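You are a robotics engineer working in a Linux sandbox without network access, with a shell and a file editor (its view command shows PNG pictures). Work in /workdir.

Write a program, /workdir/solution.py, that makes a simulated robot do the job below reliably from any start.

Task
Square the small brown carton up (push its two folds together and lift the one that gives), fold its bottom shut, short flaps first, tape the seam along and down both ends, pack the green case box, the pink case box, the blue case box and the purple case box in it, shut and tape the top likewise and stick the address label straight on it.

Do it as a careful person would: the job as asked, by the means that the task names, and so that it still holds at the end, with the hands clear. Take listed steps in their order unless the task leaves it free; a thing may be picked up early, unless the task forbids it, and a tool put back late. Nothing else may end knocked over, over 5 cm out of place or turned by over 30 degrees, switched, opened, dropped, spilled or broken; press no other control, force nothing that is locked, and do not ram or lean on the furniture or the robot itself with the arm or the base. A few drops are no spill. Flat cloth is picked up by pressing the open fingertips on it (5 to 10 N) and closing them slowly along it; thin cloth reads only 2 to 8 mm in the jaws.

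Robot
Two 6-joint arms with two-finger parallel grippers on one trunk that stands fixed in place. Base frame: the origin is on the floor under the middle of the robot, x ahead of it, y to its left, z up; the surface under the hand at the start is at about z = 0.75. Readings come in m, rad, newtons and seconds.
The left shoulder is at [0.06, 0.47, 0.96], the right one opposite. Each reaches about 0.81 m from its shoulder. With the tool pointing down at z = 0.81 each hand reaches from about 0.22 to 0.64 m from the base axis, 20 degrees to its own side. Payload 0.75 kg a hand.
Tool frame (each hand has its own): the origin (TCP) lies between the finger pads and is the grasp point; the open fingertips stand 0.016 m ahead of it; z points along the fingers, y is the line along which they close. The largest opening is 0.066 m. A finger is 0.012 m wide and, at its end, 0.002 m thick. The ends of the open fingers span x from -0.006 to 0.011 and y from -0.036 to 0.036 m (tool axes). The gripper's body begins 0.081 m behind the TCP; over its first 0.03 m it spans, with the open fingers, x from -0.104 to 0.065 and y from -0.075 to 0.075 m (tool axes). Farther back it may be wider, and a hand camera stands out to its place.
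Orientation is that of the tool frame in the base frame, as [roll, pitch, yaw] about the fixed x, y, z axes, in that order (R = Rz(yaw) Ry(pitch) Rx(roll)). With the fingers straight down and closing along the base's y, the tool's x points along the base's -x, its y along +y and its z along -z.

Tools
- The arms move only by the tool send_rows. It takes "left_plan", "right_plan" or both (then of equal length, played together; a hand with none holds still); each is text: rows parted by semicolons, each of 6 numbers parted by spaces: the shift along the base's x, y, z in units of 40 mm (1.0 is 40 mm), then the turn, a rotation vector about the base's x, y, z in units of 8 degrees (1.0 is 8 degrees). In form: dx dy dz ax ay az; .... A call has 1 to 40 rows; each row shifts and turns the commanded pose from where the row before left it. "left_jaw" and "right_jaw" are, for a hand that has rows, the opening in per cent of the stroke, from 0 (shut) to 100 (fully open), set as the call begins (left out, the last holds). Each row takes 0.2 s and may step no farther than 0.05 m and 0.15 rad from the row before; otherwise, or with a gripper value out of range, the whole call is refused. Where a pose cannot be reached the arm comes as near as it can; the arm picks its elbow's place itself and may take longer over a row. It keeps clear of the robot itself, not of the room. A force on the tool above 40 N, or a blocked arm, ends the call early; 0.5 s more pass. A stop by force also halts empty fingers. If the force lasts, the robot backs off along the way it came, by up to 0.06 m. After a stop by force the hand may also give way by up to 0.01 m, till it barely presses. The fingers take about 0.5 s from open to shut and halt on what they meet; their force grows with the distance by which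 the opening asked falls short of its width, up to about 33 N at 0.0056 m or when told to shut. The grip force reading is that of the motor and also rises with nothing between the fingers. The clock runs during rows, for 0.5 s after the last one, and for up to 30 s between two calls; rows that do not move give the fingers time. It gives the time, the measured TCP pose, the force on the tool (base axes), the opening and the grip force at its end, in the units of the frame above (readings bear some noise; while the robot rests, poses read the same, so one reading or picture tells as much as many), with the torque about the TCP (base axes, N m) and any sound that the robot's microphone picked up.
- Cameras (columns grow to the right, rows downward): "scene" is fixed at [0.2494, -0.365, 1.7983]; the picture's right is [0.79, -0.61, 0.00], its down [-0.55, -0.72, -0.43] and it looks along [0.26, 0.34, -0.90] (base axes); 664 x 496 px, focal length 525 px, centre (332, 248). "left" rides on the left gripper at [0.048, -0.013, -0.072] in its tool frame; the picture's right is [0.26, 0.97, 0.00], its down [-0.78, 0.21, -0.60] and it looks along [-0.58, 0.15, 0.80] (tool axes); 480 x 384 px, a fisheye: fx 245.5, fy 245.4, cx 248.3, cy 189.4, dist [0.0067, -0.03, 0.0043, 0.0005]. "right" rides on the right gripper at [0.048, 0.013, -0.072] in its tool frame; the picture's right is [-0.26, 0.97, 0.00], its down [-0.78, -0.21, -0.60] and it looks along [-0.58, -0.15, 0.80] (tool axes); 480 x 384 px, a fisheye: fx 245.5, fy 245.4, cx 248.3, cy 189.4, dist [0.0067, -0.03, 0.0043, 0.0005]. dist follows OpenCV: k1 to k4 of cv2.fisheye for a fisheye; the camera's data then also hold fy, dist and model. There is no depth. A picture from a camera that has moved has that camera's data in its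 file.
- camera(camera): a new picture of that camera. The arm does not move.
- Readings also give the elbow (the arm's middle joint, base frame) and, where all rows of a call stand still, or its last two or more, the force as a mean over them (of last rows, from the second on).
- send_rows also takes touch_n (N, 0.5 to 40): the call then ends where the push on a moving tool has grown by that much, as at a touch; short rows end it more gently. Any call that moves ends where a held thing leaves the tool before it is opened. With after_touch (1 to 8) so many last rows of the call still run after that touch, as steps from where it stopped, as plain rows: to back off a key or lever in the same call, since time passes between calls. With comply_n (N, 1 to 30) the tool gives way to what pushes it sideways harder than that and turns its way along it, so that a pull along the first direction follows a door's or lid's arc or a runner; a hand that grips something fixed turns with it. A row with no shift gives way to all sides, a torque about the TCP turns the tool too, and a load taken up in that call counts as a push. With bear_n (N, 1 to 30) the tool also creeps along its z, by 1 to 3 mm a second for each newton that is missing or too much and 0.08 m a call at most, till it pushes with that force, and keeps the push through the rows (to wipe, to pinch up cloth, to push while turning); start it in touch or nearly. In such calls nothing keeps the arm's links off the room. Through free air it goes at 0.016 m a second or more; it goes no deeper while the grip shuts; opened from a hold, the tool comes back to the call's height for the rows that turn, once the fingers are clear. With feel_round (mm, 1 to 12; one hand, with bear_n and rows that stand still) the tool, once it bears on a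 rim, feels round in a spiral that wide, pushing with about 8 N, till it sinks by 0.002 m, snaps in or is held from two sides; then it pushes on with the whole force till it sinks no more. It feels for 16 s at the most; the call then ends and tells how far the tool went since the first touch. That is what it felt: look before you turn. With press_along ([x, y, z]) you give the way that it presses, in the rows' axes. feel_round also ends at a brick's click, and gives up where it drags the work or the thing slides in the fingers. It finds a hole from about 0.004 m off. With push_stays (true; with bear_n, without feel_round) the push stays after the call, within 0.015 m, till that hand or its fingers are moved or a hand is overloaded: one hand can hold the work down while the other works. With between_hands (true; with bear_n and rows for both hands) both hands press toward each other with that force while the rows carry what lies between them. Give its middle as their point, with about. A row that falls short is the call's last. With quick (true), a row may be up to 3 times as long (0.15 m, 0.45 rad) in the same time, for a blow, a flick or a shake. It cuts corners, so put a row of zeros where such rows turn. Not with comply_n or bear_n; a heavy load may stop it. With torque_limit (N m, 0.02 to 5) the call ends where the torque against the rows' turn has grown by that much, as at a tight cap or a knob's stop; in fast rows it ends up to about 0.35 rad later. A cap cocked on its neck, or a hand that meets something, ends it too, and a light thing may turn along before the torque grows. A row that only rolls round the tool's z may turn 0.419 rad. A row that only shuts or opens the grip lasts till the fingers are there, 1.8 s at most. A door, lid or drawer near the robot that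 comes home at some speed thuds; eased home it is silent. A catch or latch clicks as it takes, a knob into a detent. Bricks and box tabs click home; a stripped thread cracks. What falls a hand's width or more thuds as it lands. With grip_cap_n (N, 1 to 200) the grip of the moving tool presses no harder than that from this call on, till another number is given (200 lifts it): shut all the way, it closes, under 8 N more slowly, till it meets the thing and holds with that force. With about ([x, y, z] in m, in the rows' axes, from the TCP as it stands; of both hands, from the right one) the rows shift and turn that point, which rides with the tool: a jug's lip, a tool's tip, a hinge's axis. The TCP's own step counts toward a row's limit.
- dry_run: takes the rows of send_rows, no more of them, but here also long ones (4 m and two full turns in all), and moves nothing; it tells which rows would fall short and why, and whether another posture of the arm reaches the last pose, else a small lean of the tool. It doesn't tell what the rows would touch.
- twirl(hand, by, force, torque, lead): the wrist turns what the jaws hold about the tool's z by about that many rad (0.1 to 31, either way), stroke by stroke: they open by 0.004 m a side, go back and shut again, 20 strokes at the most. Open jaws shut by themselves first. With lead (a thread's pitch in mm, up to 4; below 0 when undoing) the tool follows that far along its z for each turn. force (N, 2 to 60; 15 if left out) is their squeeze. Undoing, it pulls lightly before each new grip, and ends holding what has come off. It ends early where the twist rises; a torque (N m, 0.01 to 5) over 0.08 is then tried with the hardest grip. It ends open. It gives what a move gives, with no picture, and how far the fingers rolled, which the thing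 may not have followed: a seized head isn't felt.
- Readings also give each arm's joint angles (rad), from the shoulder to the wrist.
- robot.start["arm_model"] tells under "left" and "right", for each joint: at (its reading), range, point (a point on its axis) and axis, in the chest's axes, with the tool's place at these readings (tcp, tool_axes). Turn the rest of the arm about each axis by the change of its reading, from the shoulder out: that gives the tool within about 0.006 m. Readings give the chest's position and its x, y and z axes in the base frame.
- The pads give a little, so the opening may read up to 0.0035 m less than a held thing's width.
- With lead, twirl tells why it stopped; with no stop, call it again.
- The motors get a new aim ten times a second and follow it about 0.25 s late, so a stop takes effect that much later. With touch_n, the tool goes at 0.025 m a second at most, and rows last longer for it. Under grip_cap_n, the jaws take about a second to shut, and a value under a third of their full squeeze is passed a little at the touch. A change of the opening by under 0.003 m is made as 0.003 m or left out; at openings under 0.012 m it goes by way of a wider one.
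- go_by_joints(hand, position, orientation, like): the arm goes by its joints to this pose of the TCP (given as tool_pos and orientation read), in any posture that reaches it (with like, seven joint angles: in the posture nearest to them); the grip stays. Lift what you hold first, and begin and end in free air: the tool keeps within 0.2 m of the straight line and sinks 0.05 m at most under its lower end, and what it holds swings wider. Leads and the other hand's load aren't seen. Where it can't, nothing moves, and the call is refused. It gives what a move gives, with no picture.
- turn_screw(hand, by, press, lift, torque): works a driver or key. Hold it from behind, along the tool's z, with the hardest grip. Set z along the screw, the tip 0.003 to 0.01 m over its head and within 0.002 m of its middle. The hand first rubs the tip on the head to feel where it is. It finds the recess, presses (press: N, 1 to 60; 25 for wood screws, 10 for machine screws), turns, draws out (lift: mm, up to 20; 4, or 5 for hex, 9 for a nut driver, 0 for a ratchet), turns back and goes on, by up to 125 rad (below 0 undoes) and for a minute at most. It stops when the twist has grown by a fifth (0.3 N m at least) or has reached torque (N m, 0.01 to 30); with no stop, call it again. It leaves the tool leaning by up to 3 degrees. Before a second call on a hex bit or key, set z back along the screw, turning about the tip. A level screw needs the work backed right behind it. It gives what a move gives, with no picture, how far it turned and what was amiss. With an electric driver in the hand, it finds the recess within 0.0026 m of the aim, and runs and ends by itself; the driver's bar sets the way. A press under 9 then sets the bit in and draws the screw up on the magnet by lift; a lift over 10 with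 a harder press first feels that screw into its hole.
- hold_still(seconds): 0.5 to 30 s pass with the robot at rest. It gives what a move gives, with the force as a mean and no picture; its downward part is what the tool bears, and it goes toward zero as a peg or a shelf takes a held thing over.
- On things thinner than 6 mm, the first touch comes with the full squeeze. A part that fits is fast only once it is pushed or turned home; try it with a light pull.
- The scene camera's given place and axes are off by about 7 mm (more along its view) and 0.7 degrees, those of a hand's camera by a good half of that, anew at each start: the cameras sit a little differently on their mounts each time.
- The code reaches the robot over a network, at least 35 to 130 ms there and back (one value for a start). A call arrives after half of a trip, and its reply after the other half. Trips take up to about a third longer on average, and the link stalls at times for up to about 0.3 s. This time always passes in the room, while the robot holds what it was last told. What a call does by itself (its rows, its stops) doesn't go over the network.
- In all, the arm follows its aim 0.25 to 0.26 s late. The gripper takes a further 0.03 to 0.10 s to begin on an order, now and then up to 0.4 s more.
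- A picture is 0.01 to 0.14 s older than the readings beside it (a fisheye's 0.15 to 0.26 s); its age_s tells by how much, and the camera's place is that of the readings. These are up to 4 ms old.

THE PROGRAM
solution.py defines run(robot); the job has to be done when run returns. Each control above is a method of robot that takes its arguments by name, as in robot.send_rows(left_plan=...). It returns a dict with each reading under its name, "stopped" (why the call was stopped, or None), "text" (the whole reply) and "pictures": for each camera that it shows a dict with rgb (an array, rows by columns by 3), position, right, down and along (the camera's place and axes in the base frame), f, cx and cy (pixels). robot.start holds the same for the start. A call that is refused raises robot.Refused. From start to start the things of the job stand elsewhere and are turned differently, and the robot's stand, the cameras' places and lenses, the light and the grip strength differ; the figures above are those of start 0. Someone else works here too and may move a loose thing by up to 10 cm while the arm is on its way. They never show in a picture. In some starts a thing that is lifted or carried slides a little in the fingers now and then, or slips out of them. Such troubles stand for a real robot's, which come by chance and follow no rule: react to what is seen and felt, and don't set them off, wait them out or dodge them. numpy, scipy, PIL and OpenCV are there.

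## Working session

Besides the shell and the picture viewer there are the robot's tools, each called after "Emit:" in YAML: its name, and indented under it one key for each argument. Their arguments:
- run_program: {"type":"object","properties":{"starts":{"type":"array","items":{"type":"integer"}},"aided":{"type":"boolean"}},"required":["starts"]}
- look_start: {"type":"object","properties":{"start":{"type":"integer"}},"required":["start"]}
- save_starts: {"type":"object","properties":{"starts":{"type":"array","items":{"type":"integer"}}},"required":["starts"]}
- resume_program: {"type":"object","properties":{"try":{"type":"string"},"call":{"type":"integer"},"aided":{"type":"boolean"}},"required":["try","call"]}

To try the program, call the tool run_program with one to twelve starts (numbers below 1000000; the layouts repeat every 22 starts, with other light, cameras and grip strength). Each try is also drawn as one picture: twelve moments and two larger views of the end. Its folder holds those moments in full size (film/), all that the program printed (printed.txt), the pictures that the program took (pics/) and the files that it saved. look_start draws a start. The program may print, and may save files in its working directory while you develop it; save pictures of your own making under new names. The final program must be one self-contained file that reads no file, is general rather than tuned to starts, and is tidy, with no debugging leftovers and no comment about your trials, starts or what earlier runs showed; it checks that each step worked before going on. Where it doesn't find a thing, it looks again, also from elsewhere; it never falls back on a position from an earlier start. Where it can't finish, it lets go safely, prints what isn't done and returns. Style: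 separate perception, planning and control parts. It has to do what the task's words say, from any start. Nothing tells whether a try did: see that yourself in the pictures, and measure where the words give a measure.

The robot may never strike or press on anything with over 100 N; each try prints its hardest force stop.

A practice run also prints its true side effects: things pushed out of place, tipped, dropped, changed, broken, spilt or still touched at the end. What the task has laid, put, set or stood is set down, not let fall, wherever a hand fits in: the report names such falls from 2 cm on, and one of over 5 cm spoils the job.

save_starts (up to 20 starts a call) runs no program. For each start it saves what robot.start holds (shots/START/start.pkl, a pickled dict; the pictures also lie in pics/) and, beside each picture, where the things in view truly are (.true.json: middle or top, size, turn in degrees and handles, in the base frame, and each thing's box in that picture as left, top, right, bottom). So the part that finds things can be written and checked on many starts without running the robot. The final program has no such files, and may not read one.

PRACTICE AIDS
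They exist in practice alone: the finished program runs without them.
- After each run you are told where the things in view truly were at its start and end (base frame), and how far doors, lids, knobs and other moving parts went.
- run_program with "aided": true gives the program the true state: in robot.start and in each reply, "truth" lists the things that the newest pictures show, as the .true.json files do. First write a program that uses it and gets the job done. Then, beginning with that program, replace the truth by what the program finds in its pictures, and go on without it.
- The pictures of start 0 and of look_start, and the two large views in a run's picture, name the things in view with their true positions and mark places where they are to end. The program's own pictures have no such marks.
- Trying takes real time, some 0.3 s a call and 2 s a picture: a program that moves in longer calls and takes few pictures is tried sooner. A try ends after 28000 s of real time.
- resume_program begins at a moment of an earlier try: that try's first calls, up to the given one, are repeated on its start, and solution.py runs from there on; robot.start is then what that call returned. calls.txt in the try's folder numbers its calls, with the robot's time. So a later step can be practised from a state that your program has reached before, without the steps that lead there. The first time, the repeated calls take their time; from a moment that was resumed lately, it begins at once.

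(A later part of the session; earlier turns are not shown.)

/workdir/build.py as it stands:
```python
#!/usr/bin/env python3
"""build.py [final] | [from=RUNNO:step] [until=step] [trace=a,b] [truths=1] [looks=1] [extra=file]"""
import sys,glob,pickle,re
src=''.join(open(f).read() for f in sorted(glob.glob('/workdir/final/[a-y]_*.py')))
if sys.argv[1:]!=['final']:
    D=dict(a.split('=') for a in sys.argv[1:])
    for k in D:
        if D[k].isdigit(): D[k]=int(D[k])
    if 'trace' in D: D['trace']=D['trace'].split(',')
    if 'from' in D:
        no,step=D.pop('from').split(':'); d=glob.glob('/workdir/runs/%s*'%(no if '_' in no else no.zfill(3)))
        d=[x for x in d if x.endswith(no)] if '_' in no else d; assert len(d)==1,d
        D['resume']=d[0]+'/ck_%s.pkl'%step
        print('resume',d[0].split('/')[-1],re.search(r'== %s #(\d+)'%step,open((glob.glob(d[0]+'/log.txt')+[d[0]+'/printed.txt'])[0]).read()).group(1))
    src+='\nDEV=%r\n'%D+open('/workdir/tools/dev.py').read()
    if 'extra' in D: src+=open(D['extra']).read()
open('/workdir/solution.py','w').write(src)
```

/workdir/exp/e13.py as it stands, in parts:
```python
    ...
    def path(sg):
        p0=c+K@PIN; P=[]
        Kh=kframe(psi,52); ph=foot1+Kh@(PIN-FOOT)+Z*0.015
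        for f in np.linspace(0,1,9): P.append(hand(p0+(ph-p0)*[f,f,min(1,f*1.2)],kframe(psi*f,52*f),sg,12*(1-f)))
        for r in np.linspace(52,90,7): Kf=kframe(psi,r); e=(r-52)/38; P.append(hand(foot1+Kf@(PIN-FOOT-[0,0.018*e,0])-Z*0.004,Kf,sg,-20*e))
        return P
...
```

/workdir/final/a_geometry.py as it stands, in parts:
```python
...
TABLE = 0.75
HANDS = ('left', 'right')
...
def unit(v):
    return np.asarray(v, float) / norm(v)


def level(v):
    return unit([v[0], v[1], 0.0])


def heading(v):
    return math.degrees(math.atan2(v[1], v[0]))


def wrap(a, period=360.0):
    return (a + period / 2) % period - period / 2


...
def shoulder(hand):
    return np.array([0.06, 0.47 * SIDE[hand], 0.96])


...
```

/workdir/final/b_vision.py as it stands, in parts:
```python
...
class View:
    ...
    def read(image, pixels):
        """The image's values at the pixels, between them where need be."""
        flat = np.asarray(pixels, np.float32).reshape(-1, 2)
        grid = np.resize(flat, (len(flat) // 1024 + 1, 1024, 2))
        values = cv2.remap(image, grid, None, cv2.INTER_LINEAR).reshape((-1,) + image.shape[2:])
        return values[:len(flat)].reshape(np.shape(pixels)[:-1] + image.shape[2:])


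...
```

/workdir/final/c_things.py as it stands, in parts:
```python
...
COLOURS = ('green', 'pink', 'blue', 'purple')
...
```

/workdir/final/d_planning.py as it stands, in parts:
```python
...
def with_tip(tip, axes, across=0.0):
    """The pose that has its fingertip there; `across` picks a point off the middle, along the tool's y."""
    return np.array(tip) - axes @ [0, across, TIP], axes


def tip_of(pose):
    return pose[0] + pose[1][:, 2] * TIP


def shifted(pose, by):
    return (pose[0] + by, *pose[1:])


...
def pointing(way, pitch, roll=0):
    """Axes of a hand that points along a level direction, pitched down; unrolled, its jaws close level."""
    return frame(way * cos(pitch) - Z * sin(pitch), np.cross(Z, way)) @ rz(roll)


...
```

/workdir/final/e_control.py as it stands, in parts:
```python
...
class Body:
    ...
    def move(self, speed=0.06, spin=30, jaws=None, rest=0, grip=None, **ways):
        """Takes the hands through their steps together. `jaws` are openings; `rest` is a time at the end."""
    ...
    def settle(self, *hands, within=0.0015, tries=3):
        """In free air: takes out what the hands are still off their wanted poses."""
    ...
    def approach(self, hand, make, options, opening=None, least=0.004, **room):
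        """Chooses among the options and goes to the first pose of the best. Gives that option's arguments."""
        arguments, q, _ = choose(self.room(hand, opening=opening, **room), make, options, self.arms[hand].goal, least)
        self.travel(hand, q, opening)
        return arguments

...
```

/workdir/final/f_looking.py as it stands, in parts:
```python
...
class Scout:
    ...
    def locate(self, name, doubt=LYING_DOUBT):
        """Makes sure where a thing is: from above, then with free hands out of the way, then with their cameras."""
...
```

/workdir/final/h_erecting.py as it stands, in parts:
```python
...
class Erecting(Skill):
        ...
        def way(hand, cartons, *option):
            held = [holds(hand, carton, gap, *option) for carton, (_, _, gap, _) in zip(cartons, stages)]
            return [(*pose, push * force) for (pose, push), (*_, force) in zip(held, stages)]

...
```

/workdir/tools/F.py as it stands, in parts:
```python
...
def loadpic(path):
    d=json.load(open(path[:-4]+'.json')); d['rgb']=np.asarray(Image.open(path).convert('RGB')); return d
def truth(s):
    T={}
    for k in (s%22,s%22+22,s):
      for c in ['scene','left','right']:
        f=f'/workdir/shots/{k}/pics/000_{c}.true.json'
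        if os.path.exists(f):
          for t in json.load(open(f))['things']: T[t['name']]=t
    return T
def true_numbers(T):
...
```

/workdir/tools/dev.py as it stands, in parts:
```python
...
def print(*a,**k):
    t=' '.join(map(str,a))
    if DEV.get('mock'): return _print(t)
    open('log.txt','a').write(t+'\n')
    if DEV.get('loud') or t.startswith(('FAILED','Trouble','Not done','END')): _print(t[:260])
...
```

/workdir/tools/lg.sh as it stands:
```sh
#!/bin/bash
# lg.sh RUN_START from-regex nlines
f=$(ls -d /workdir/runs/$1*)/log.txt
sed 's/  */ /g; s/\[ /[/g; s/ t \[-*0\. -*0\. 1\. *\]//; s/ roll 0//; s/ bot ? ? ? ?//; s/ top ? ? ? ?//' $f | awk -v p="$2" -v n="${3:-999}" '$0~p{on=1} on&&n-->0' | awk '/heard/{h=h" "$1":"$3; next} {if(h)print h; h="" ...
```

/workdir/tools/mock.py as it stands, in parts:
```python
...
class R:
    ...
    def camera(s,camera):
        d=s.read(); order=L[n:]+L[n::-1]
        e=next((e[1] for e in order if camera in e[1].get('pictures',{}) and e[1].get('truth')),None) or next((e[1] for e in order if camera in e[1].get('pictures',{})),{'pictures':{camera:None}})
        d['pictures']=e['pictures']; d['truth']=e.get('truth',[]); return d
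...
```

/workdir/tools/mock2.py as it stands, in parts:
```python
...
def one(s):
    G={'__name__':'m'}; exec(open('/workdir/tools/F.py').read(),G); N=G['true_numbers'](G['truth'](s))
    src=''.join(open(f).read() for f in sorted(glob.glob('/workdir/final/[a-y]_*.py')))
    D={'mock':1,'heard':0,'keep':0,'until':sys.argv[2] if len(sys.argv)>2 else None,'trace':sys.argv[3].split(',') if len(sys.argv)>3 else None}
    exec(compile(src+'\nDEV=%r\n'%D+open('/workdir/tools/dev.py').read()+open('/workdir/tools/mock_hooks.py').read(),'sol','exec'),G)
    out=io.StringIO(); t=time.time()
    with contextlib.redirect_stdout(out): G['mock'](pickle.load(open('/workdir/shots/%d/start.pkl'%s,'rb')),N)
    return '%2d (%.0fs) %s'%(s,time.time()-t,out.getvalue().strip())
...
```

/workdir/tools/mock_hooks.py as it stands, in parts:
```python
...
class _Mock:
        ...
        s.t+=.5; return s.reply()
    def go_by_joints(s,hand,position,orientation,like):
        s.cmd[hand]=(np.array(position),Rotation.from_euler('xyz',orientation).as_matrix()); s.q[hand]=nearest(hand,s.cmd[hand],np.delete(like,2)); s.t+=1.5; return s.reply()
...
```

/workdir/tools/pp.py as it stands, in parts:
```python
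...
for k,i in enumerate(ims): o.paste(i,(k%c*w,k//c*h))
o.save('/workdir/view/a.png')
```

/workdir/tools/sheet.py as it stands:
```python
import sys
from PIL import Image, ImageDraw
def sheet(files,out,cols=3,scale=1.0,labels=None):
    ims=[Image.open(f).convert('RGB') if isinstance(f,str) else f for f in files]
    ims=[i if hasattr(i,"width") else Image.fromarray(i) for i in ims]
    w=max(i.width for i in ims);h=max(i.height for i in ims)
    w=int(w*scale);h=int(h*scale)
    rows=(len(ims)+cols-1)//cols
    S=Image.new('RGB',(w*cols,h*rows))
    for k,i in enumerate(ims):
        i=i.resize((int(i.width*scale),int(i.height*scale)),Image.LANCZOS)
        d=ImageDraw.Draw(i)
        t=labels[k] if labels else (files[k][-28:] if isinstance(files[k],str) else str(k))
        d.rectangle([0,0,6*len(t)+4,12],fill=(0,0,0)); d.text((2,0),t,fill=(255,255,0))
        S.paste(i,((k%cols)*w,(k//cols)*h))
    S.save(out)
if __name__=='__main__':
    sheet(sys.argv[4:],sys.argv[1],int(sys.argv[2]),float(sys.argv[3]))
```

Emit:
run_program:
  starts: [4,5,6,7,8,9]
  aided: true

```text
start 4: the program ran to its end; ended at 1466 s after 762 calls; force stops 0; side effects: none; picture: runs/094_start4/film.png
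truly, at the start (base frame, m): green case box middle [0.354, -0.101, 0.769], turned -177.0 degrees; small brown carton inside top [0.379, -0.279, 0.838], turned -83.0 degrees; pink case box middle [0.322, 0.063, 0.769], turned -89.0 degrees; blue case box middle [0.494, 0.013, 0.769], turned -60.0 degrees; purple case box middle [0.634, -0.129, 0.769], turned -96.0 degrees; address label middle [0.611, 0.042, 0.825], turned -78.0 degrees; small brown carton left bottom flap middle [0.33, -0.25, 0.759], turned to 0.0 degrees (shut 90.0, open 0.0); small brown carton front bottom flap middle [0.33, -0.285, 0.752], turned to 0.0 degrees (shut 90.0, open 0.0); small brown carton left wall middle [0.419, -0.239, 0.759], turned to 2.0 degrees (shut 90.0, open 0.0); small brown carton back bottom flap middle [0.352, -0.454, 0.762], turned to 0.0 degrees (shut 90.0, open 0.0); small brown carton back wall middle [0.445, -0.442, 0.762], turned to 178.0 degrees (shut 90.0, open 0.0); small brown carton left top flap middle [0.508, -0.227, 0.759], turned to 0.0 degrees (shut 90.0, open 0.0); small brown carton front top flap middle [0.516, -0.262, 0.752], turned to 0.0 degrees (shut 90.0, open 0.0); small brown carton back top flap middle [0.538, -0.43, 0.762], turned to 0.0 degrees (shut 90.0, open 0.0); red tape gun middle [0.449, -0.653, 0.779], turned 5.0 degrees
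truly, at the end (base frame, m): small brown carton middle [0.485, -0.082, 0.802], turned -35.0 degrees; address label middle [0.411, -0.188, 0.855], turned -127.0 degrees; red tape gun middle [0.443, -0.652, 0.779], turned 6.0 degrees
truly, parts that move: small brown carton left bottom flap turns from 90 (shut) to 0 (open) degrees: 0 at the start, 0 to 136.1 on the way, 89.7 at the end; small brown carton front bottom flap turns from 90 (shut) to 0 (open) degrees: 0 at the start, 0 to 90.3 on the way, 90 at the end; small brown carton left wall turns from 90 (shut) to 0 (open) degrees: 2 at the start, 2 to 135 on the way, 87.8 at the end; small brown carton back bottom flap turns from 90 (shut) to 0 (open) degrees: 0 at the start, -3.8 to 90.3 on the way, 90 at the end; small brown carton back wall turns from 90 (shut) to 0 (open) degrees: 178 at the start, 45 to 178 on the way, 92.2 at the end; small brown carton left top flap turns from 90 (shut) to 0 (open) degrees: 0 at the start, 0 to 125.6 on the way, 89.9 at the end; small brown carton front top flap turns from 90 (shut) to 0 (open) degrees: 0 at the start, 0 to 90.3 on the way, 90.2 at the end; small brown carton back top flap turns from 90 (shut) to 0 (open) degrees: 0 at the start, 0 to 90.3 on the way, 90.2 at the end
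END #762 t1466

start 5: the program ran to its end; ended at 290 s after 179 calls; force stops 0; side effects: none; picture: runs/094_start5/film.png
truly, at the start (base frame, m): small brown carton middle [0.417, -0.056, 0.752], turned -91.0 degrees; green case box middle [0.323, 0.17, 0.769], turned -17.0 degrees; small brown carton inside top [0.372, -0.055, 0.838], turned -91.0 degrees; pink case box middle [0.305, 0.282, 0.769], turned -92.0 degrees; blue case box middle [0.47, 0.2, 0.769], turned -138.0 degrees; purple case box middle [0.638, 0.11, 0.769], turned 177.0 degrees; address label middle [0.623, 0.223, 0.825], turned -84.0 degrees; small brown carton left bottom flap middle [0.328, -0.019, 0.759], turned to 0.0 degrees (shut 90.0, open 0.0); small brown carton front bottom flap middle [0.323, -0.054, 0.752], turned to 0.0 degrees (shut 90.0, open 0.0); small brown carton left wall middle [0.417, -0.021, 0.759], turned to 2.0 degrees (shut 90.0, open 0.0); small brown carton left top flap middle [0.507, -0.022, 0.759], turned to 0.0 degrees (shut 90.0, open 0.0); small brown carton front top flap middle [0.511, -0.057, 0.752], turned to 0.0 degrees (shut 90.0, open 0.0); small brown carton back bottom flap middle [0.321, -0.224, 0.762], turned to 0.0 degrees (shut 90.0, open 0.0); small brown carton back wall middle [0.414, -0.226, 0.762], turned to 178.0 degrees (shut 90.0, open 0.0); small brown carton back top flap middle [0.508, -0.227, 0.762], turned to 0.0 degrees (shut 90.0, open 0.0); label feeder middle [0.649, 0.225, 0.787], turned -84.0 degrees
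truly, at the end (base frame, m): small brown carton middle [0.417, -0.056, 0.752], turned -91.0 degrees; green case box middle [0.403, 0.56, 0.769], turned 14.0 degrees; small brown carton inside top [0.372, -0.055, 0.838], turned -91.0 degrees; pink case box middle [0.402, 0.439, 0.769], turned -5.0 degrees; blue case box middle [0.545, 0.44, 0.769], turned 175.0 degrees; purple case box middle [0.638, 0.11, 0.769], turned 177.0 degrees; address label middle [0.623, 0.223, 0.825], turned -84.0 degrees; small brown carton right bottom flap middle [0.324, -0.259, 0.755], turned to -0.0 degrees (shut 90.0, open 0.0); small brown carton left bottom flap middle [0.328, -0.019, 0.759], turned to 0.0 degrees (shut 90.0, open 0.0); small brown carton back bottom flap middle [0.321, -0.224, 0.762], turned to 0.0 degrees (shut 90.0, open 0.0); small brown carton right wall middle [0.414, -0.261, 0.755], turned to 2.0 degrees (shut 90.0, open 0.0); small brown carton left wall middle [0.417, -0.021, 0.759], turned to 2.0 degrees (shut 90.0, open 0.0); small brown carton front bottom flap middle [0.323, -0.054, 0.752], turned to 0.0 degrees (shut 90.0, open 0.0); small brown carton back wall middle [0.414, -0.226, 0.762], turned to 178.0 degrees (shut 90.0, open 0.0); red tape gun middle [0.449, -0.453, 0.779], turned 5.0 degrees; small brown carton right top flap middle [0.504, -0.262, 0.755], turned to -0.0 degrees (shut 90.0, open 0.0)
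truly, parts that move: small brown carton left bottom flap turns from 90 (shut) to 0 (open) degrees: 0 at the start, 0 to 0 on the way, 0 at the end; small brown carton front bottom flap turns from 90 (shut) to 0 (open) degrees: 0 at the start, 0 to 0 on the way, 0 at the end; small brown carton left wall turns from 90 (shut) to 0 (open) degrees: 2 at the start, 2 to 2 on the way, 2 at the end; small brown carton left top flap turns from 90 (shut) to 0 (open) degrees: 0 at the start, 0 to 0 on the way, 0 at the end; small brown carton front top flap turns from 90 (shut) to 0 (open) degrees: 0 at the start, 0 to 0 on the way, 0 at the end; small brown carton back bottom flap turns from 90 (shut) to 0 (open) degrees: 0 at the start, 0 to 0 on the way, 0 at the end; small brown carton back wall turns from 90 (shut) to 0 (open) degrees: 178 at the start, 178 to 178 on the way, 178 at the end; small brown carton back top flap turns from 90 (shut) to 0 (open) degrees: 0 at the start, 0 to 0 on the way, 0 at the end
Trouble at "fetch": the purple box cannot be reached
Trouble at "fetch": the purple box cannot be reached
Trouble at "fetch": the purple box cannot be reached
Trouble at "fetch": the purple box cannot be reached
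Trouble at "fetch": the purple box cannot be reached
Trouble at "fetch": the purple box cannot be reached
Not done: fetch
END #179 t289

start 6: the program ran to its end; ended at 2471 s after 1109 calls; force stops 0; side effects: none; picture: runs/094_start6/film.png
truly, at the start (base frame, m): green case box middle [0.347, 0.157, 0.769], turned 0.0 degrees; small brown carton inside top [0.435, -0.035, 0.838], turned -90.0 degrees; pink case box middle [0.393, 0.293, 0.769], turned 163.0 degrees; blue case box middle [0.502, 0.21, 0.769], turned -87.0 degrees; purple case box middle [0.699, -0.167, 0.769], turned 71.0 degrees; address label middle [0.625, 0.21, 0.825], turned -90.0 degrees; small brown carton left bottom flap middle [0.39, 0.0, 0.759], turned to 0.0 degrees (shut 90.0, open 0.0); small brown carton front bottom flap middle [0.386, -0.035, 0.752], turned to 0.0 degrees (shut 90.0, open 0.0); small brown carton left wall middle [0.48, 0.0, 0.759], turned to 2.0 degrees (shut 90.0, open 0.0); small brown carton back bottom flap middle [0.386, -0.205, 0.762], turned to 0.0 degrees (shut 90.0, open 0.0); small brown carton back wall middle [0.48, -0.205, 0.762], turned to 178.0 degrees (shut 90.0, open 0.0); small brown carton left top flap middle [0.57, 0.0, 0.759], turned to 0.0 degrees (shut 90.0, open 0.0); small brown carton front top flap middle [0.574, -0.035, 0.752], turned to 0.0 degrees (shut 90.0, open 0.0); small brown carton back top flap middle [0.574, -0.205, 0.762], turned to 0.0 degrees (shut 90.0, open 0.0); label feeder middle [0.651, 0.21, 0.787], turned -90.0 degrees
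truly, at the end (base frame, m): small brown carton middle [0.427, -0.07, 0.752], turned -91.0 degrees; green case box middle [0.477, 0.557, 0.769], turned 11.0 degrees; small brown carton inside top [0.383, -0.069, 0.838], turned -91.0 degrees; pink case box middle [0.399, 0.44, 0.769], turned 175.0 degrees; blue case box middle [0.538, 0.435, 0.769], turned -4.0 degrees; purple case box middle [0.713, -0.176, 0.769], turned 74.0 degrees; address label middle [0.625, 0.21, 0.825], turned -90.0 degrees; small brown carton right bottom flap middle [0.333, -0.273, 0.755], turned to -0.0 degrees (shut 90.0, open 0.0); small brown carton back bottom flap middle [0.33, -0.238, 0.762], turned to 0.0 degrees (shut 90.0, open 0.0); small brown carton right wall middle [0.423, -0.275, 0.755], turned to 2.0 degrees (shut 90.0, open 0.0); small brown carton back wall middle [0.424, -0.24, 0.762], turned to 178.0 degrees (shut 90.0, open 0.0); small brown carton left bottom flap middle [0.338, -0.033, 0.759], turned to 0.0 degrees (shut 90.0, open 0.0); small brown carton front bottom flap middle [0.334, -0.068, 0.752], turned to 0.0 degrees (shut 90.0, open 0.0); small brown carton left wall middle [0.428, -0.035, 0.759], turned to 2.0 degrees (shut 90.0, open 0.0); small brown carton right top flap middle [0.513, -0.277, 0.755], turned to -0.1 degrees (shut 90.0, open 0.0); small brown carton back top flap middle [0.518, -0.242, 0.761], turned to 0.4 degrees (shut 90.0, open 0.0)
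truly, parts that move: small brown carton left bottom flap turns from 90 (shut) to 0 (open) degrees: 0 at the start, 0 to 0 on the way, 0 at the end; small brown carton front bottom flap turns from 90 (shut) to 0 (open) degrees: 0 at the start, 0 to 0 on the way, 0 at the end; small brown carton left wall turns from 90 (shut) to 0 (open) degrees: 2 at the start, 2 to 2 on the way, 2 at the end; small brown carton back bottom flap turns from 90 (shut) to 0 (open) degrees: 0 at the start, 0 to 0 on the way, 0 at the end; small brown carton back wall turns from 90 (shut) to 0 (open) degrees: 178 at the start, 178 to 178 on the way, 178 at the end; small brown carton left top flap turns from 90 (shut) to 0 (open) degrees: 0 at the start, 0 to 0 on the way, 0 at the end; small brown carton front top flap turns from 90 (shut) to 0 (open) degrees: 0 at the start, 0 to 0 on the way, 0 at the end; small brown carton back top flap turns from 90 (shut) to 0 (open) degrees: 0 at the start, 0 to 0.4 on the way, 0.4 at the end
Trouble at "fetch": the boxes could not be cleared away
Trouble at "fetch": the boxes could not be cleared away
Trouble at "fetch": the boxes could not be cleared away
Trouble at "fetch": the boxes could not be cleared away
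Trouble at "fetch": the boxes could not be cleared away
Trouble at "fetch": the boxes could not be cleared away
Not done: fetch
END #1109 t2471

start 7: the program ran to its end; ended at 1553 s after 833 calls; force stops 2, the hardest at 40 N; side effects: none; picture: runs/094_start7/film.png
truly, at the start (base frame, m): green case box middle [0.406, 0.201, 0.769], turned 83.0 degrees; small brown carton inside top [0.42, 0.017, 0.838], turned -103.0 degrees; pink case box middle [0.347, 0.336, 0.769], turned -52.0 degrees; blue case box middle [0.53, 0.302, 0.769], turned -90.0 degrees; purple case box middle [0.649, -0.229, 0.769], turned 103.0 degrees; address label middle [0.632, 0.248, 0.825], turned -113.0 degrees; small brown carton back bottom flap middle [0.335, -0.139, 0.762], turned to 0.0 degrees (shut 90.0, open 0.0); small brown carton front bottom flap middle [0.372, 0.027, 0.752], turned to 0.0 degrees (shut 90.0, open 0.0); small brown carton back wall middle [0.427, -0.159, 0.762], turned to 178.0 degrees (shut 90.0, open 0.0); small brown carton left bottom flap middle [0.384, 0.061, 0.759], turned to 0.0 degrees (shut 90.0, open 0.0); small brown carton left wall middle [0.472, 0.041, 0.759], turned to 2.0 degrees (shut 90.0, open 0.0); small brown carton back top flap middle [0.519, -0.179, 0.762], turned to 0.0 degrees (shut 90.0, open 0.0); small brown carton front top flap middle [0.556, -0.014, 0.752], turned to 0.0 degrees (shut 90.0, open 0.0); small brown carton left top flap middle [0.559, 0.022, 0.759], turned to 0.0 degrees (shut 90.0, open 0.0); label feeder middle [0.656, 0.237, 0.787], turned -113.0 degrees; red tape gun middle [0.499, -0.403, 0.779], turned 5.0 degrees
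truly, at the end (base frame, m): small brown carton middle [0.485, -0.088, 0.802], turned -37.0 degrees; address label middle [0.408, -0.195, 0.855], turned -128.0 degrees
truly, parts that move: small brown carton back bottom flap turns from 90 (shut) to 0 (open) degrees: 0 at the start, -5.2 to 90.3 on the way, 90 at the end; small brown carton front bottom flap turns from 90 (shut) to 0 (open) degrees: 0 at the start, 0 to 90.3 on the way, 90 at the end; small brown carton back wall turns from 90 (shut) to 0 (open) degrees: 178 at the start, 45 to 178 on the way, 92.2 at the end; small brown carton left bottom flap turns from 90 (shut) to 0 (open) degrees: 0 at the start, 0 to 135.7 on the way, 89.7 at the end; small brown carton left wall turns from 90 (shut) to 0 (open) degrees: 2 at the start, 2 to 135 on the way, 87.8 at the end; small brown carton back top flap turns from 90 (shut) to 0 (open) degrees: 0 at the start, -0.4 to 90.3 on the way, 90.3 at the end; small brown carton front top flap turns from 90 (shut) to 0 (open) degrees: 0 at the start, -0.3 to 90.3 on the way, 90.2 at the end; small brown carton left top flap turns from 90 (shut) to 0 (open) degrees: 0 at the start, 0 to 124.7 on the way, 90 at the end
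Trouble at "bottom back": stopped in row 27 (right hand): the force on the tool passed its limit at 40 N (the readings are from after the stop); the commanded pose is now the measured one
Trouble at "top back": stopped in row 29 (right hand): the force on the tool passed its limit at 40 N (the readings are from after the stop); the commanded pose is now the measured one
END #833 t1553

start 8: the program ran to its end; ended at 1461 s after 761 calls; force stops 0; side effects: none; picture: runs/094_start8/film.png
truly, at the start (base frame, m): green case box middle [0.451, 0.189, 0.769], turned -3.0 degrees; small brown carton inside top [0.437, -0.008, 0.838], turned -107.0 degrees; pink case box middle [0.299, 0.241, 0.769], turned -93.0 degrees; blue case box middle [0.458, 0.324, 0.769], turned 115.0 degrees; purple case box middle [0.654, -0.245, 0.769], turned -114.0 degrees; address label middle [0.601, 0.209, 0.825], turned -69.0 degrees; small brown carton back bottom flap middle [0.341, -0.157, 0.762], turned to 0.0 degrees (shut 90.0, open 0.0); small brown carton front bottom flap middle [0.39, 0.006, 0.752], turned to 0.0 degrees (shut 90.0, open 0.0); small brown carton left bottom flap middle [0.403, 0.038, 0.759], turned to 0.0 degrees (shut 90.0, open 0.0); small brown carton back wall middle [0.431, -0.184, 0.762], turned to 178.0 degrees (shut 90.0, open 0.0); small brown carton left wall middle [0.49, 0.013, 0.759], turned to 2.0 degrees (shut 90.0, open 0.0); small brown carton back top flap middle [0.521, -0.21, 0.762], turned to 0.0 degrees (shut 90.0, open 0.0); small brown carton front top flap middle [0.57, -0.048, 0.752], turned to 0.0 degrees (shut 90.0, open 0.0); small brown carton left top flap middle [0.576, -0.013, 0.759],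 turned to 0.0 degrees (shut 90.0, open 0.0); label feeder middle [0.625, 0.218, 0.787], turned -69.0 degrees
truly, at the end (base frame, m): small brown carton middle [0.481, -0.084, 0.802], turned -36.0 degrees; address label middle [0.406, -0.192, 0.855], turned -125.0 degrees; red tape gun middle [0.45, -0.444, 0.779], turned 9.0 degrees
truly, parts that move: small brown carton back bottom flap turns from 90 (shut) to 0 (open) degrees: 0 at the start, -4.2 to 90.3 on the way, 90 at the end; small brown carton front bottom flap turns from 90 (shut) to 0 (open) degrees: 0 at the start, 0 to 90.3 on the way, 90 at the end; small brown carton left bottom flap turns from 90 (shut) to 0 (open) degrees: 0 at the start, 0 to 135.6 on the way, 89.7 at the end; small brown carton back wall turns from 90 (shut) to 0 (open) degrees: 178 at the start, 45 to 178 on the way, 92.2 at the end; small brown carton left wall turns from 90 (shut) to 0 (open) degrees: 2 at the start, 2 to 135 on the way, 87.8 at the end; small brown carton back top flap turns from 90 (shut) to 0 (open) degrees: 0 at the start, 0 to 90.3 on the way, 90.3 at the end; small brown carton front top flap turns from 90 (shut) to 0 (open) degrees: 0 at the start, 0 to 90.3 on the way, 90.2 at the end; small brown carton left top flap turns from 90 (shut) to 0 (open) degrees: 0 at the start, 0 to 127.9 on the way, 90 at the end
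END #761 t1461

start 9: the program ran to its end; ended at 1470 s after 790 calls; force stops 0; side effects: none; picture: runs/094_start9/film.png
truly, at the start (base frame, m): small brown carton middle [0.424, -0.052, 0.752], turned -92.0 degrees; green case box middle [0.452, 0.158, 0.769], turned 160.0 degrees; small brown carton inside top [0.38, -0.051, 0.838], turned -92.0 degrees; pink case box middle [0.32, 0.205, 0.769], turned -113.0 degrees; blue case box middle [0.462, 0.27, 0.769], turned -177.0 degrees; purple case box middle [0.609, -0.24, 0.769], turned -79.0 degrees; address label middle [0.644, 0.19, 0.825], turned -59.0 degrees; small brown carton back bottom flap middle [0.324, -0.218, 0.762], turned to 0.0 degrees (shut 90.0, open 0.0); small brown carton front bottom flap middle [0.33, -0.049, 0.752], turned to 0.0 degrees (shut 90.0, open 0.0); small brown carton back wall middle [0.417, -0.222, 0.762], turned to 178.0 degrees (shut 90.0, open 0.0); small brown carton left bottom flap middle [0.336, -0.014, 0.759], turned to 0.0 degrees (shut 90.0, open 0.0); small brown carton left wall middle [0.425, -0.017, 0.759], turned to 2.0 degrees (shut 90.0, open 0.0); small brown carton back top flap middle [0.511, -0.226, 0.762], turned to 0.0 degrees (shut 90.0, open 0.0); small brown carton front top flap middle [0.518, -0.056, 0.752], turned to 0.0 degrees (shut 90.0, open 0.0); small brown carton left top flap middle [0.515, -0.021, 0.759], turned to 0.0 degrees (shut 90.0, open 0.0); label feeder middle [0.666, 0.203, 0.787], turned -59.0 degrees
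truly, at the end (base frame, m): small brown carton middle [0.487, -0.084, 0.802], turned -35.0 degrees; address label middle [0.411, -0.191, 0.855], turned -125.0 degrees; red tape gun middle [0.444, -0.447, 0.779], turned 8.0 degrees
truly, parts that move: small brown carton back bottom flap turns from 90 (shut) to 0 (open) degrees: 0 at the start, -5.3 to 90.3 on the way, 90 at the end; small brown carton front bottom flap turns from 90 (shut) to 0 (open) degrees: 0 at the start, 0 to 90.3 on the way, 90 at the end; small brown carton back wall turns from 90 (shut) to 0 (open) degrees: 178 at the start, 45 to 178 on the way, 92.2 at the end; small brown carton left bottom flap turns from 90 (shut) to 0 (open) degrees: 0 at the start, 0 to 136 on the way, 89.7 at the end; small brown carton left wall turns from 90 (shut) to 0 (open) degrees: 2 at the start, 2 to 135 on the way, 87.8 at the end; small brown carton back top flap turns from 90 (shut) to 0 (open) degrees: 0 at the start, -1.4 to 90.3 on the way, 90.3 at the end; small brown carton front top flap turns from 90 (shut) to 0 (open) degrees: 0 at the start, -0.4 to 90.3 on the way, 90.2 at the end; small brown carton left top flap turns from 90 (shut) to 0 (open) degrees: 0 at the start, 0 to 127.9 on the way, 90 at the end
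END #790 t1470
```

```bash
cd /workdir; for s in 4 7 8 9; do echo "--- $s"; grep -E "^tape|look|STOP|Trouble|thud" runs/094_start$s/log.txt | cut -c1-110; grep "^==" runs/094_start$s/log.txt | awk '{printf "%s%s ",$2,$3}'; echo; done; tools/lg.sh 094_start6 . 30
```

```text
--- 4
tape [0.062 0.06 ] [1. 1. 0.]
tape [0.084 0.084] [1. 1. 0.]
survey#39 clear#89 flat#100 fetch#132 square#154 stand#165 bottom_short#190 bottom_fork#216 bottom_long#235 slide_to_bottom_gun#269 bottom_gun#279 bottom_tape#336 bottom_back#348 bottom_inspect#359 slide_to_flip#389 flip#417 green#436 pink#456 blue#476 purple#499 slide_to_top_short#525 top_short#551 top_fork#576 top_long#596 slide_to_top_gun#628 top_gun#638 top_tape#696 top_back#708 top_inspect#719 peel#739 label#762 
--- 7
   #309 look right gun!
  #385 STOP stopped in row 27 (right hand): the force on the tool passed its limit at 40 N (the readin
Trouble at "bottom back": stopped in row 27 (right hand): the force on the tool passed its limit at 40 N (the 
tape [0.062 0.06 ] [1. 1. 0.]
  #613 STOP stopped in row 2 (left hand): the held thing left the tool; the commanded pose is now the 
  #764 STOP stopped in row 29 (right hand): the force on the tool passed its limit at 40 N (the readin
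Trouble at "top back": stopped in row 29 (right hand): the force on the tool passed its limit at 40 N (the rea
tape [0.084 0.084] [1. 1. 0.]
survey#39 clear#83 flat#96 flat2#108 flat3#118 flat4#128 fetch#172 square#193 stand#206 bottom_short#231 bottom_fork#258 bottom_long#279 slide_to_bottom_gun#307 bottom_gun#317 bottom_tape#375 bottom_back#386 recover#401 bottom_inspect#412 slide_to_flip#442 flip#470 green#489 pink#511 blue#529 purple#549 slide_to_top_short#578 top_short#604 top_fork#631 top_long#652 slide_to_top_gun#686 top_gun#696 top_tape#754 top_back#765 recover2#780 top_inspect#791 peel#810 label#833 
--- 8
   #129 look right gun! car! fee!
   #265 look right gun!
tape [0.062 0.062] [1. 1. 0.]
   #625 look right gun!
tape [0.084 0.084] [1. 1. 0.]
survey#39 clear#81 flat#92 fetch#125 square#146 stand#158 bottom_short#184 bottom_fork#209 bottom_long#229 slide_to_bottom_gun#263 bottom_gun#274 bottom_tape#333 bottom_back#345 bottom_inspect#356 slide_to_flip#386 flip#416 green#436 pink#457 blue#477 purple#499 slide_to_top_short#523 top_short#550 top_fork#575 top_long#595 slide_to_top_gun#623 top_gun#633 top_tape#693 top_back#705 top_inspect#716 peel#737 label#761 
--- 9
   #96 look right gun! pur!
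   #273 look right gun!
tape [0.062 0.062] [1. 1. 0.]
   #428 look left gre!
   #432 look left gre!
  #636 STOP stopped in row 5 (right hand): the held thing left the tool; the commanded pose is now the
   #653 look right gun!
tape [0.084 0.084] [1. 1. 0.]
survey#39 clear#83 flat#94 fetch#130 square#153 stand#166 bottom_short#192 bottom_fork#218 bottom_long#238 slide_to_bottom_gun#271 bottom_gun#284 bottom_tape#345 bottom_back#356 bottom_inspect#367 slide_to_flip#396 flip#426 green#455 pink#476 blue#497 purple#520 slide_to_top_short#544 top_short#572 top_fork#597 top_long#618 slide_to_top_gun#651 top_gun#661 top_tape#723 top_back#734 top_inspect#745 peel#767 label#790 
 est [480 -120 756] yaw 0.1 roll -90 sh -88.0 up [0 0 0 0]
 tru th []
== survey #39 t54
 est [481 -120 756] yaw 0.2 roll -90 sh -88.0 up [0 0 0 0]
 tru front [0.48, -0.035, 0.752] yaw 0.0 tilt 0 
== clear #84 t124
 est [430 -156 756] yaw -0.6 roll -90 sh -88.0 up [0 0 0 0]
 tru front [0.429, -0.071, 0.752] yaw -1.0 tilt 0 
== flat #95 t146
 at #233 clear_away:1692
 #233 
 est [430 -156 756] yaw -0.6 roll -90 sh -88.0 up [0 0 0 0]
 tru front [0.429, -0.071, 0.752] yaw -1.0 tilt 0 
Trouble at "fetch": the boxes could not be cleared away
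== fetch #234 t510
 est [430 -156 756] yaw -0.6 roll -90 sh -88.2 up [0 0 0 0]
 tru [427 -156 757] yaw -0.7 t [1. -0.01 -0. ] th [2.0] bot 0 0 -0 0 top 0 ? -0 ?
== recover #245 t524
 at #405 clear_away:1692
 #405 
 est [430 -156 756] yaw -0.6 roll -90 sh -88.3 up [0 0 0 0]
 tru front [0.429, -0.071, 0.752] yaw -1.0 tilt 0 
Trouble at "fetch": the boxes could not be cleared away
== fetch2 #406 t902
 est [430 -156 756] yaw -0.6 roll -90 sh -88.2 up [0 0 0 0]
 tru [428 -156 757] yaw -0.8 t [1. -0.01 0.01] th [2.0] bot 0 0 -0 0 top ? ? -0 0
== recover2 #417 t916
 at #578 clear_away:1692
 #578 
 est [430 -156 756] yaw -0.6 roll -90 sh -88.4 up [0 0 0 0]
```

```bash
cd /workdir && cat > tools/ends.py <<'E'
"""ends.py RUN [starts]: per start: wall B/A after bottom, wall B/A after top, packed carton, final scene"""
import sys,glob,re,cv2,numpy as np,pickle
exec(open('/workdir/tools/F.py').read())
rows=[]
for d in sorted(glob.glob('/workdir/runs/%s_start*'%sys.argv[1]),key=lambda d:int(d.split('start')[-1])):
    if len(sys.argv)>2 and d.split('start')[-1] not in sys.argv[2:]: continue
    cam=[int(l.split()[0]) for l in open(d+'/calls.txt') if l.split()[0].isdigit() and 'camera' in l]
    pics=sorted(glob.glob(d+'/pics/*.png'),key=lambda f:int(os.path.basename(f).split('_')[0]))
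    log=open(d+'/log.txt').read(); ims=[]
    def num(tag):
        m=re.findall(r'== %s\d* #(\d+)'%tag,log); return int(m[-1]) if m else None
    num_of=lambda f:int(os.path.basename(f).split('_')[0])
    off=num_of(pics[-1])-cam[-1]
    for tag in ('bottom_inspect','top_inspect'):
        n=num(tag)
        for c in ('left','right'):
            f=[f for f in pics if c in os.path.basename(f) and n and num_of(f)<=n+off]
            ims.append(cv2.rotate(cv2.imread(f[-1]),cv2.ROTATE_180)[144:384,60:420] if f else np.zeros((240,360,3),np.uint8))
    for tag in ('slide_to_top_short','label'):
        n=num(tag); f=[f for f in pics if 'scene' in f and n and num_of(f)<=n+off]
        if not f: ims.append(np.zeros((240,240,3),np.uint8)); continue
        p=loadpic(f[-1]); P=(np.array([.43,-.1 if tag!='label' else -.16,.83])-p['position'])@np.column_stack([p['right'],p['down'],p['along']]); c=P[:2]/P[2]*p['f']+[p['cx'],p['cy']]; s=int(.36*p['f']/P[2])
        ims.append(cv2.resize(cv2.getRectSubPix(cv2.imread(f[-1]),(s,s),tuple(c)),(240,240),interpolation=cv2.INTER_CUBIC))
    r=cv2.resize(np.hstack(ims),None,fx=.75,fy=.75,interpolation=cv2.INTER_AREA); cv2.putText(r,d.split('start')[-1],(4,16),0,.6,(0,0,255),2); rows.append(r)
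cv2.imwrite('/workdir/view/a.png',np.vstack(rows))
E
python3 tools/ends.py 094 4 7 8 9; ls runs/094_start4/pics | tail -3; tail -2 runs/094_start4/calls.txt
```

```text
774_scene.png
794_scene.json
794_scene.png
761 1466.2 s send_rows
762 1466.3 s camera
```

View /workdir/view/a.png

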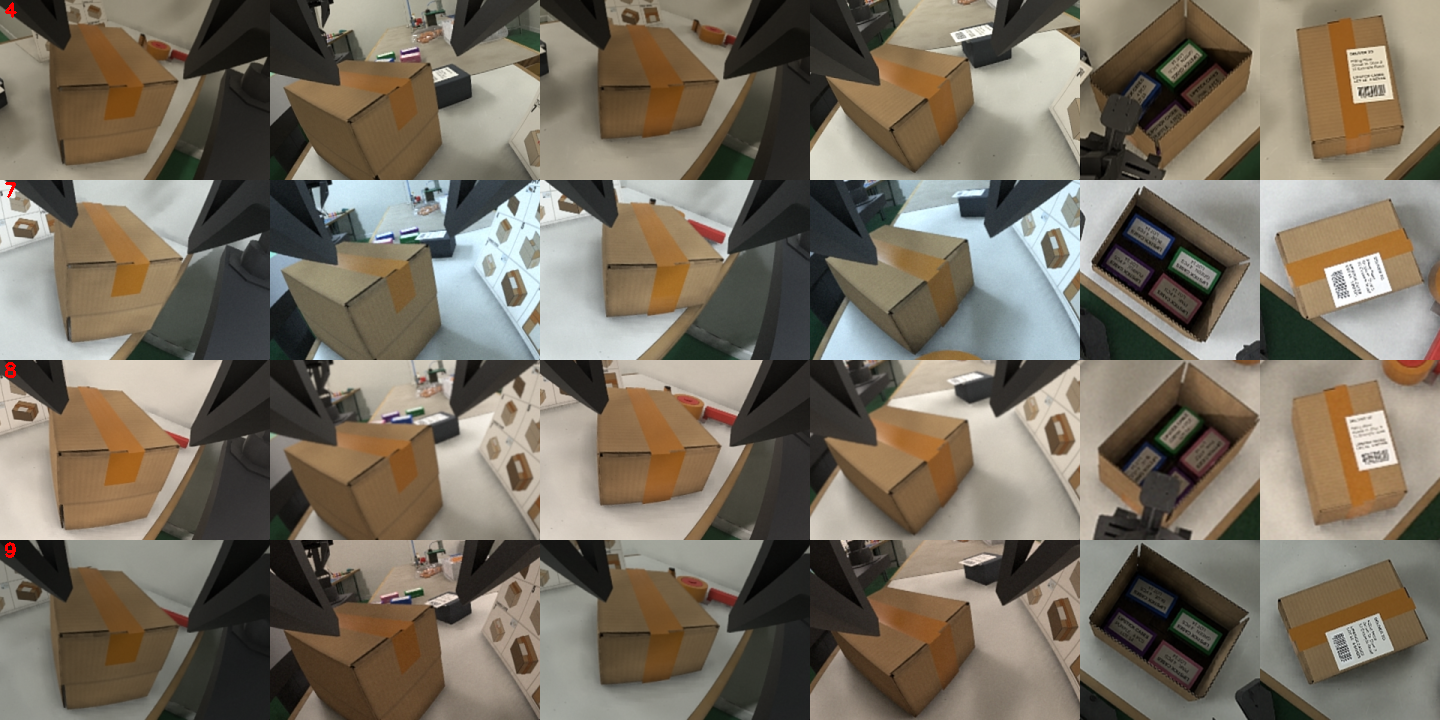

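```bash
cd /workdir && cat > /tmp/t.py <<'E'
exec(open('/workdir/tools/F.py').read())
for s in range(22):
    N=true_numbers(truth(s)); o=''
    for c in COLOURS:
        if c not in N: o+=' %s?'%c; continue
        b=N[c]; r=[]
        for h in HANDS:
            l=b[:3]-shoulder(h); r.append((math.hypot(*l[:2]),abs(wrap(b[3]-heading(l),180)),h[0]))
        if min(r)[0]>.55: o+=' %s (%.2f %.2f) '%(c,*b[:2])+' '.join('%s %.2f/%d'%(x[2],x[0],x[1]) for x in r)
    print(s,o,'| feeder',np.round(N['feeder'][:2],2))
E
python3 /tmp/t.py; sed -n 96,112p runs/094_start6/calls.txt | cut -c1-100
```

```text
0  blue (0.50 0.14) l 0.55/50 r 0.75/40 purple (0.69 -0.15) l 0.89/70 r 0.70/0 | feeder [0.68 0.11]
1  purple (0.69 -0.27) l 0.98/33 r 0.66/79 | feeder [0.65 0.16]
2  purple (0.63 -0.28) l 0.94/60 r 0.60/48 | feeder [0.67 0.17]
3  blue (0.62 0.10) l 0.67/82 r 0.80/3 purple (0.66 -0.25) l 0.94/4 r 0.64/66 | feeder [0.68 0.25]
4  blue (0.49 0.01) l 0.63/13 r 0.65/71 purple (0.63 -0.13) l 0.83/49 r 0.67/53 | feeder [0.64 0.05]
5  purple (0.64 0.11) l 0.68/28 r 0.82/48 | feeder [0.65 0.23]
6  purple (0.70 -0.17) l 0.90/64 r 0.71/45 | feeder [0.65 0.21]
7  purple (0.65 -0.23) l 0.91/27 r 0.64/80 | feeder [0.66 0.24]
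8  purple (0.65 -0.24) l 0.93/63 r 0.64/45 | feeder [0.63 0.22]
9  purple (0.61 -0.24) l 0.90/26 r 0.60/78 | feeder [0.67 0.2 ]
10  purple (0.67 -0.13) l 0.86/60 r 0.70/45 | feeder [0.63 0.2 ]
11  purple (0.69 -0.27) l 0.97/7 r 0.66/74 | feeder [0.63 0.12]
12  purple (0.64 -0.16) l 0.86/28 r 0.66/46 | feeder [0.68 0.16]
13  green (0.51 0.14) l 0.56/72 r 0.76/18 purple (0.70 -0.22) l 0.94/47 r 0.69/63 | feeder [0.68 0.09]
14  blue (0.52 0.13) l 0.57/50 r 0.76/38 purple (0.61 -0.18) l 0.85/38 r 0.62/64 | feeder [0.7  0.13]
15  purple (0.63 -0.22) l 0.90/23 r 0.62/82 | feeder [0.67 0.14]
16  blue (0.53 0.05) l 0.63/41 r 0.71/49 purple (0.72 -0.24) l 0.97/31 r 0.70/81 | feeder [0.65 0.11]
17  green (0.48 0.10) l 0.56/37 r 0.71/47 blue (0.62 -0.09) l 0.80/27 r 0.68/74 purple (0.67 -0.35) l 1.02/36 r 0.63/28 | feeder [0.62 0.19]
18  purple (0.67 -0.14) l 0.86/34 r 0.69/71 | feeder [0.68 0.14]
19  green (0.64 -0.14) l 0.84/56 r 0.66/47 blue (0.47 0.04) l 0.59/72 r 0.66/10 purple (0.65 -0.36) l 1.02/51 r 0.60/13 | feeder [0.6  0.01]
20  green (0.60 -0.07) l 0.77/39 r 0.67/59 blue (0.38 0.01) l 0.56/39 r 0.57/28 purple (0.61 -0.22) l 0.89/47 r 0.61/56 | feeder [0.59 0.09]
21  blue (0.65 0.07) l 0.71/1 r 0.80/78 purple (0.65 -0.12) l 0.83/43 r 0.69/60 | feeder [0.65 0.21]
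96 153.2 s send_rows
97 154.3 s send_rows
98 155.1 s send_rows
99 155.8 s send_rows
100 157.2 s send_rows
101 162.2 s send_rows
102 164.8 s send_rows
103 169.4 s send_rows
104 169.5 s camera
105 176.1 s send_rows
106 177.2 s send_rows
107 178.0 s send_rows
108 179.4 s send_rows
109 184.3 s send_rows
110 186.7 s send_rows
111 191.3 s send_rows
112 191.4 s camera
```

```bash
cd /workdir && cat > exp/x5.py <<'E'

def dev_fetch(job):
    b=job.body; w=job.world; p=b.robot; arm=b.arms['right']
    def tru():
        p.camera(camera='right'); t=p.truth.get('purple case box'); return np.r_[t['centre'][:2],t['yaw']]
    job.scout.locate('purple'); off=w['purple'][:2]-p.truth['purple case box']['centre'][:2]
    for k,(pitch,roll,op,F,sg) in enumerate([(45,0,0,4,1),(45,90,0,4,1),(45,90,0,4,-1),(45,135,0,4,1),(45,160,0,4,1),(45,-90,0,4,-1),(45,-135,0,4,1),(35,-90,0,4,1),(35,-90,0,2,-1),(35,-60,0,4,1),(35,-120,0,4,-1),(35,-160,0,4,1)]):
        t0=tru(); spot=np.r_[t0[:2]+off,TABLE+.038]; way=level(spot-shoulder('right')); d=-way*.02*sg
        ax=pointing(way,pitch,roll)
        low=max((ax@[x,y,0])@-Z for x in (-.006,.011) for y in (-.002,.002))
        def make():
            a=with_tip(spot+Z*low,ax); return [shifted(a,Z*.03),shifted(a,Z*.008),(*a,-Z*F),(*shifted(a,d),-Z*F+unit(d)*F*.3),shifted(a,d+Z*.03)]
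        try: b.approach('right',make,[(0,)],op,without=['purple'])
        except NoRoom: print('noroom',pitch,roll); continue
        P=make(); b.move(right=P[1]); b.settle('right'); b.move(.02,right=P[2],rest=.4); a0=tip_of(arm.pose); t1=tru()
        b.move(.02,right=P[3],rest=.4); a1=tip_of(arm.pose); t2=tru(); b.move(.03,right=P[4]); t3=tru()
        print((pitch,roll,op,F,sg),'z%.0f'%((a0[2]-low-.788)*1e3),'hand %.0f'%((a1-a0)@way*1e3),'box',['%.0f'%((y-x)[:2]@way[:2]*1e3) for x,y in ((t0,t1),(t1,t2),(t2,t3))],t3[2]-t0[2])
    raise _End
E
./build.py from=094_start6:flat extra=exp/x5.py loud=1
```

```text
resume 094_start6 95
```

Emit:
resume_program:
  try: "094_start6"
  call: 95
  aided: true

```text
start 6: the program ran to its end; ended at 273 s after 137 calls; force stops 0; side effects: none; picture: runs/095_start6/film.png
truly, at the start (base frame, m): green case box middle [0.347, 0.157, 0.769], turned 0.0 degrees; small brown carton inside top [0.435, -0.035, 0.838], turned -90.0 degrees; pink case box middle [0.393, 0.293, 0.769], turned 163.0 degrees; blue case box middle [0.502, 0.21, 0.769], turned -87.0 degrees; purple case box middle [0.699, -0.167, 0.769], turned 71.0 degrees; address label middle [0.625, 0.21, 0.825], turned -90.0 degrees; small brown carton left bottom flap middle [0.39, 0.0, 0.759], turned to 0.0 degrees (shut 90.0, open 0.0); small brown carton front bottom flap middle [0.386, -0.035, 0.752], turned to 0.0 degrees (shut 90.0, open 0.0); small brown carton left wall middle [0.48, 0.0, 0.759], turned to 2.0 degrees (shut 90.0, open 0.0); small brown carton back bottom flap middle [0.386, -0.205, 0.762], turned to 0.0 degrees (shut 90.0, open 0.0); small brown carton back wall middle [0.48, -0.205, 0.762], turned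 to 178.0 degrees (shut 90.0, open 0.0); small brown carton left top flap middle [0.57, 0.0, 0.759], turned to 0.0 degrees (shut 90.0, open 0.0); small brown carton front top flap middle [0.574, -0.035, 0.752], turned to 0.0 degrees (shut 90.0, open 0.0); small brown carton back top flap middle [0.574, -0.205, 0.762], turned to 0.0 degrees (shut 90.0, open 0.0); label feeder middle [0.651, 0.21, 0.787], turned -90.0 degrees
truly, at the end (base frame, m): green case box middle [0.477, 0.557, 0.769], turned 11.0 degrees; small brown carton inside top [0.384, -0.07, 0.838], turned -91.0 degrees; pink case box middle [0.399, 0.44, 0.769], turned 175.0 degrees; blue case box middle [0.538, 0.435, 0.769], turned -4.0 degrees; purple case box middle [0.645, -0.194, 0.769], turned 61.0 degrees; address label middle [0.625, 0.21, 0.825], turned -90.0 degrees; small brown carton back top flap middle [0.52, -0.242, 0.762], turned to 0.0 degrees (shut 90.0, open 0.0); small brown carton front top flap middle [0.522, -0.072, 0.752], turned to 0.0 degrees (shut 90.0, open 0.0); small brown carton back wall middle [0.426, -0.241, 0.762], turned to 178.0 degrees (shut 90.0, open 0.0); small brown carton left top flap middle [0.519, -0.037, 0.759], turned to 0.0 degrees (shut 90.0, open 0.0); leaflet middle [0.869, -0.17, 0.883], turned -90.0 degrees; red tape gun middle [0.499, -0.453, 0.779], turned 5.0 degrees; small brown carton left wall middle [0.429, -0.036, 0.759], turned to 2.0 degrees (shut 90.0, open 0.0); small brown carton back bottom flap middle [0.333, -0.24, 0.762], turned to 0.0 degrees (shut 90.0, open 0.0); small brown carton front bottom flap middle [0.335, -0.07, 0.752], turned to 0.0 degrees (shut 90.0, open 0.0); small brown carton left bottom flap middle [0.339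, -0.035, 0.759], turned to 0.0 degrees (shut 90.0, open 0.0)
truly, parts that move: small brown carton left bottom flap turns from 90 (shut) to 0 (open) degrees: 0 at the start, 0 to 0 on the way, 0 at the end; small brown carton front bottom flap turns from 90 (shut) to 0 (open) degrees: 0 at the start, 0 to 0 on the way, 0 at the end; small brown carton left wall turns from 90 (shut) to 0 (open) degrees: 2 at the start, 2 to 2 on the way, 2 at the end; small brown carton back bottom flap turns from 90 (shut) to 0 (open) degrees: 0 at the start, 0 to 0 on the way, 0 at the end; small brown carton back wall turns from 90 (shut) to 0 (open) degrees: 178 at the start, 178 to 178 on the way, 178 at the end; small brown carton left top flap turns from 90 (shut) to 0 (open) degrees: 0 at the start, 0 to 0 on the way, 0 at the end; small brown carton front top flap turns from 90 (shut) to 0 (open) degrees: 0 at the start, 0 to 0 on the way, 0 at the end; small brown carton back top flap turns from 90 (shut) to 0 (open) degrees: 0 at the start, 0 to 0 on the way, 0 at the end
(45, 0, 0, 4, 1) z-5 hand -20 box ['0', '-15', '0'] 0.0
(45, 90, 0, 4, 1) z-5 hand -20 box ['1', '-19', '-0'] 1.0
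(45, 90, 0, 4, -1) z-6 hand 21 box ['0', '19', '0'] -1.0
(45, 135, 0, 4, 1) z-6 hand -19 box ['0', '-17', '0'] -1.0
(45, 160, 0, 4, 1) z-7 hand -20 box ['0', '-19', '0'] -7.0
(45, -90, 0, 4, -1) z-5 hand 20 box ['1', '20', '0'] 0.0
(45, -135, 0, 4, 1) z-7 hand -19 box ['1', '-20', '0'] -1.0
(35, -90, 0, 4, 1) z-6 hand -19 box ['0', '-13', '0'] 0.0
(35, -90, 0, 2, -1) z-4 hand 20 box ['0', '0', '0'] 0.0
(35, -60, 0, 4, 1) z-6 hand -20 box ['0', '-3', '0'] -1.0
(35, -120, 0, 4, -1) z-5 hand 19 box ['0', '3', '0'] 0.0
(35, -160, 0, 4, 1) z-7 hand -21 box ['0', '0', '0'] 0.0
```

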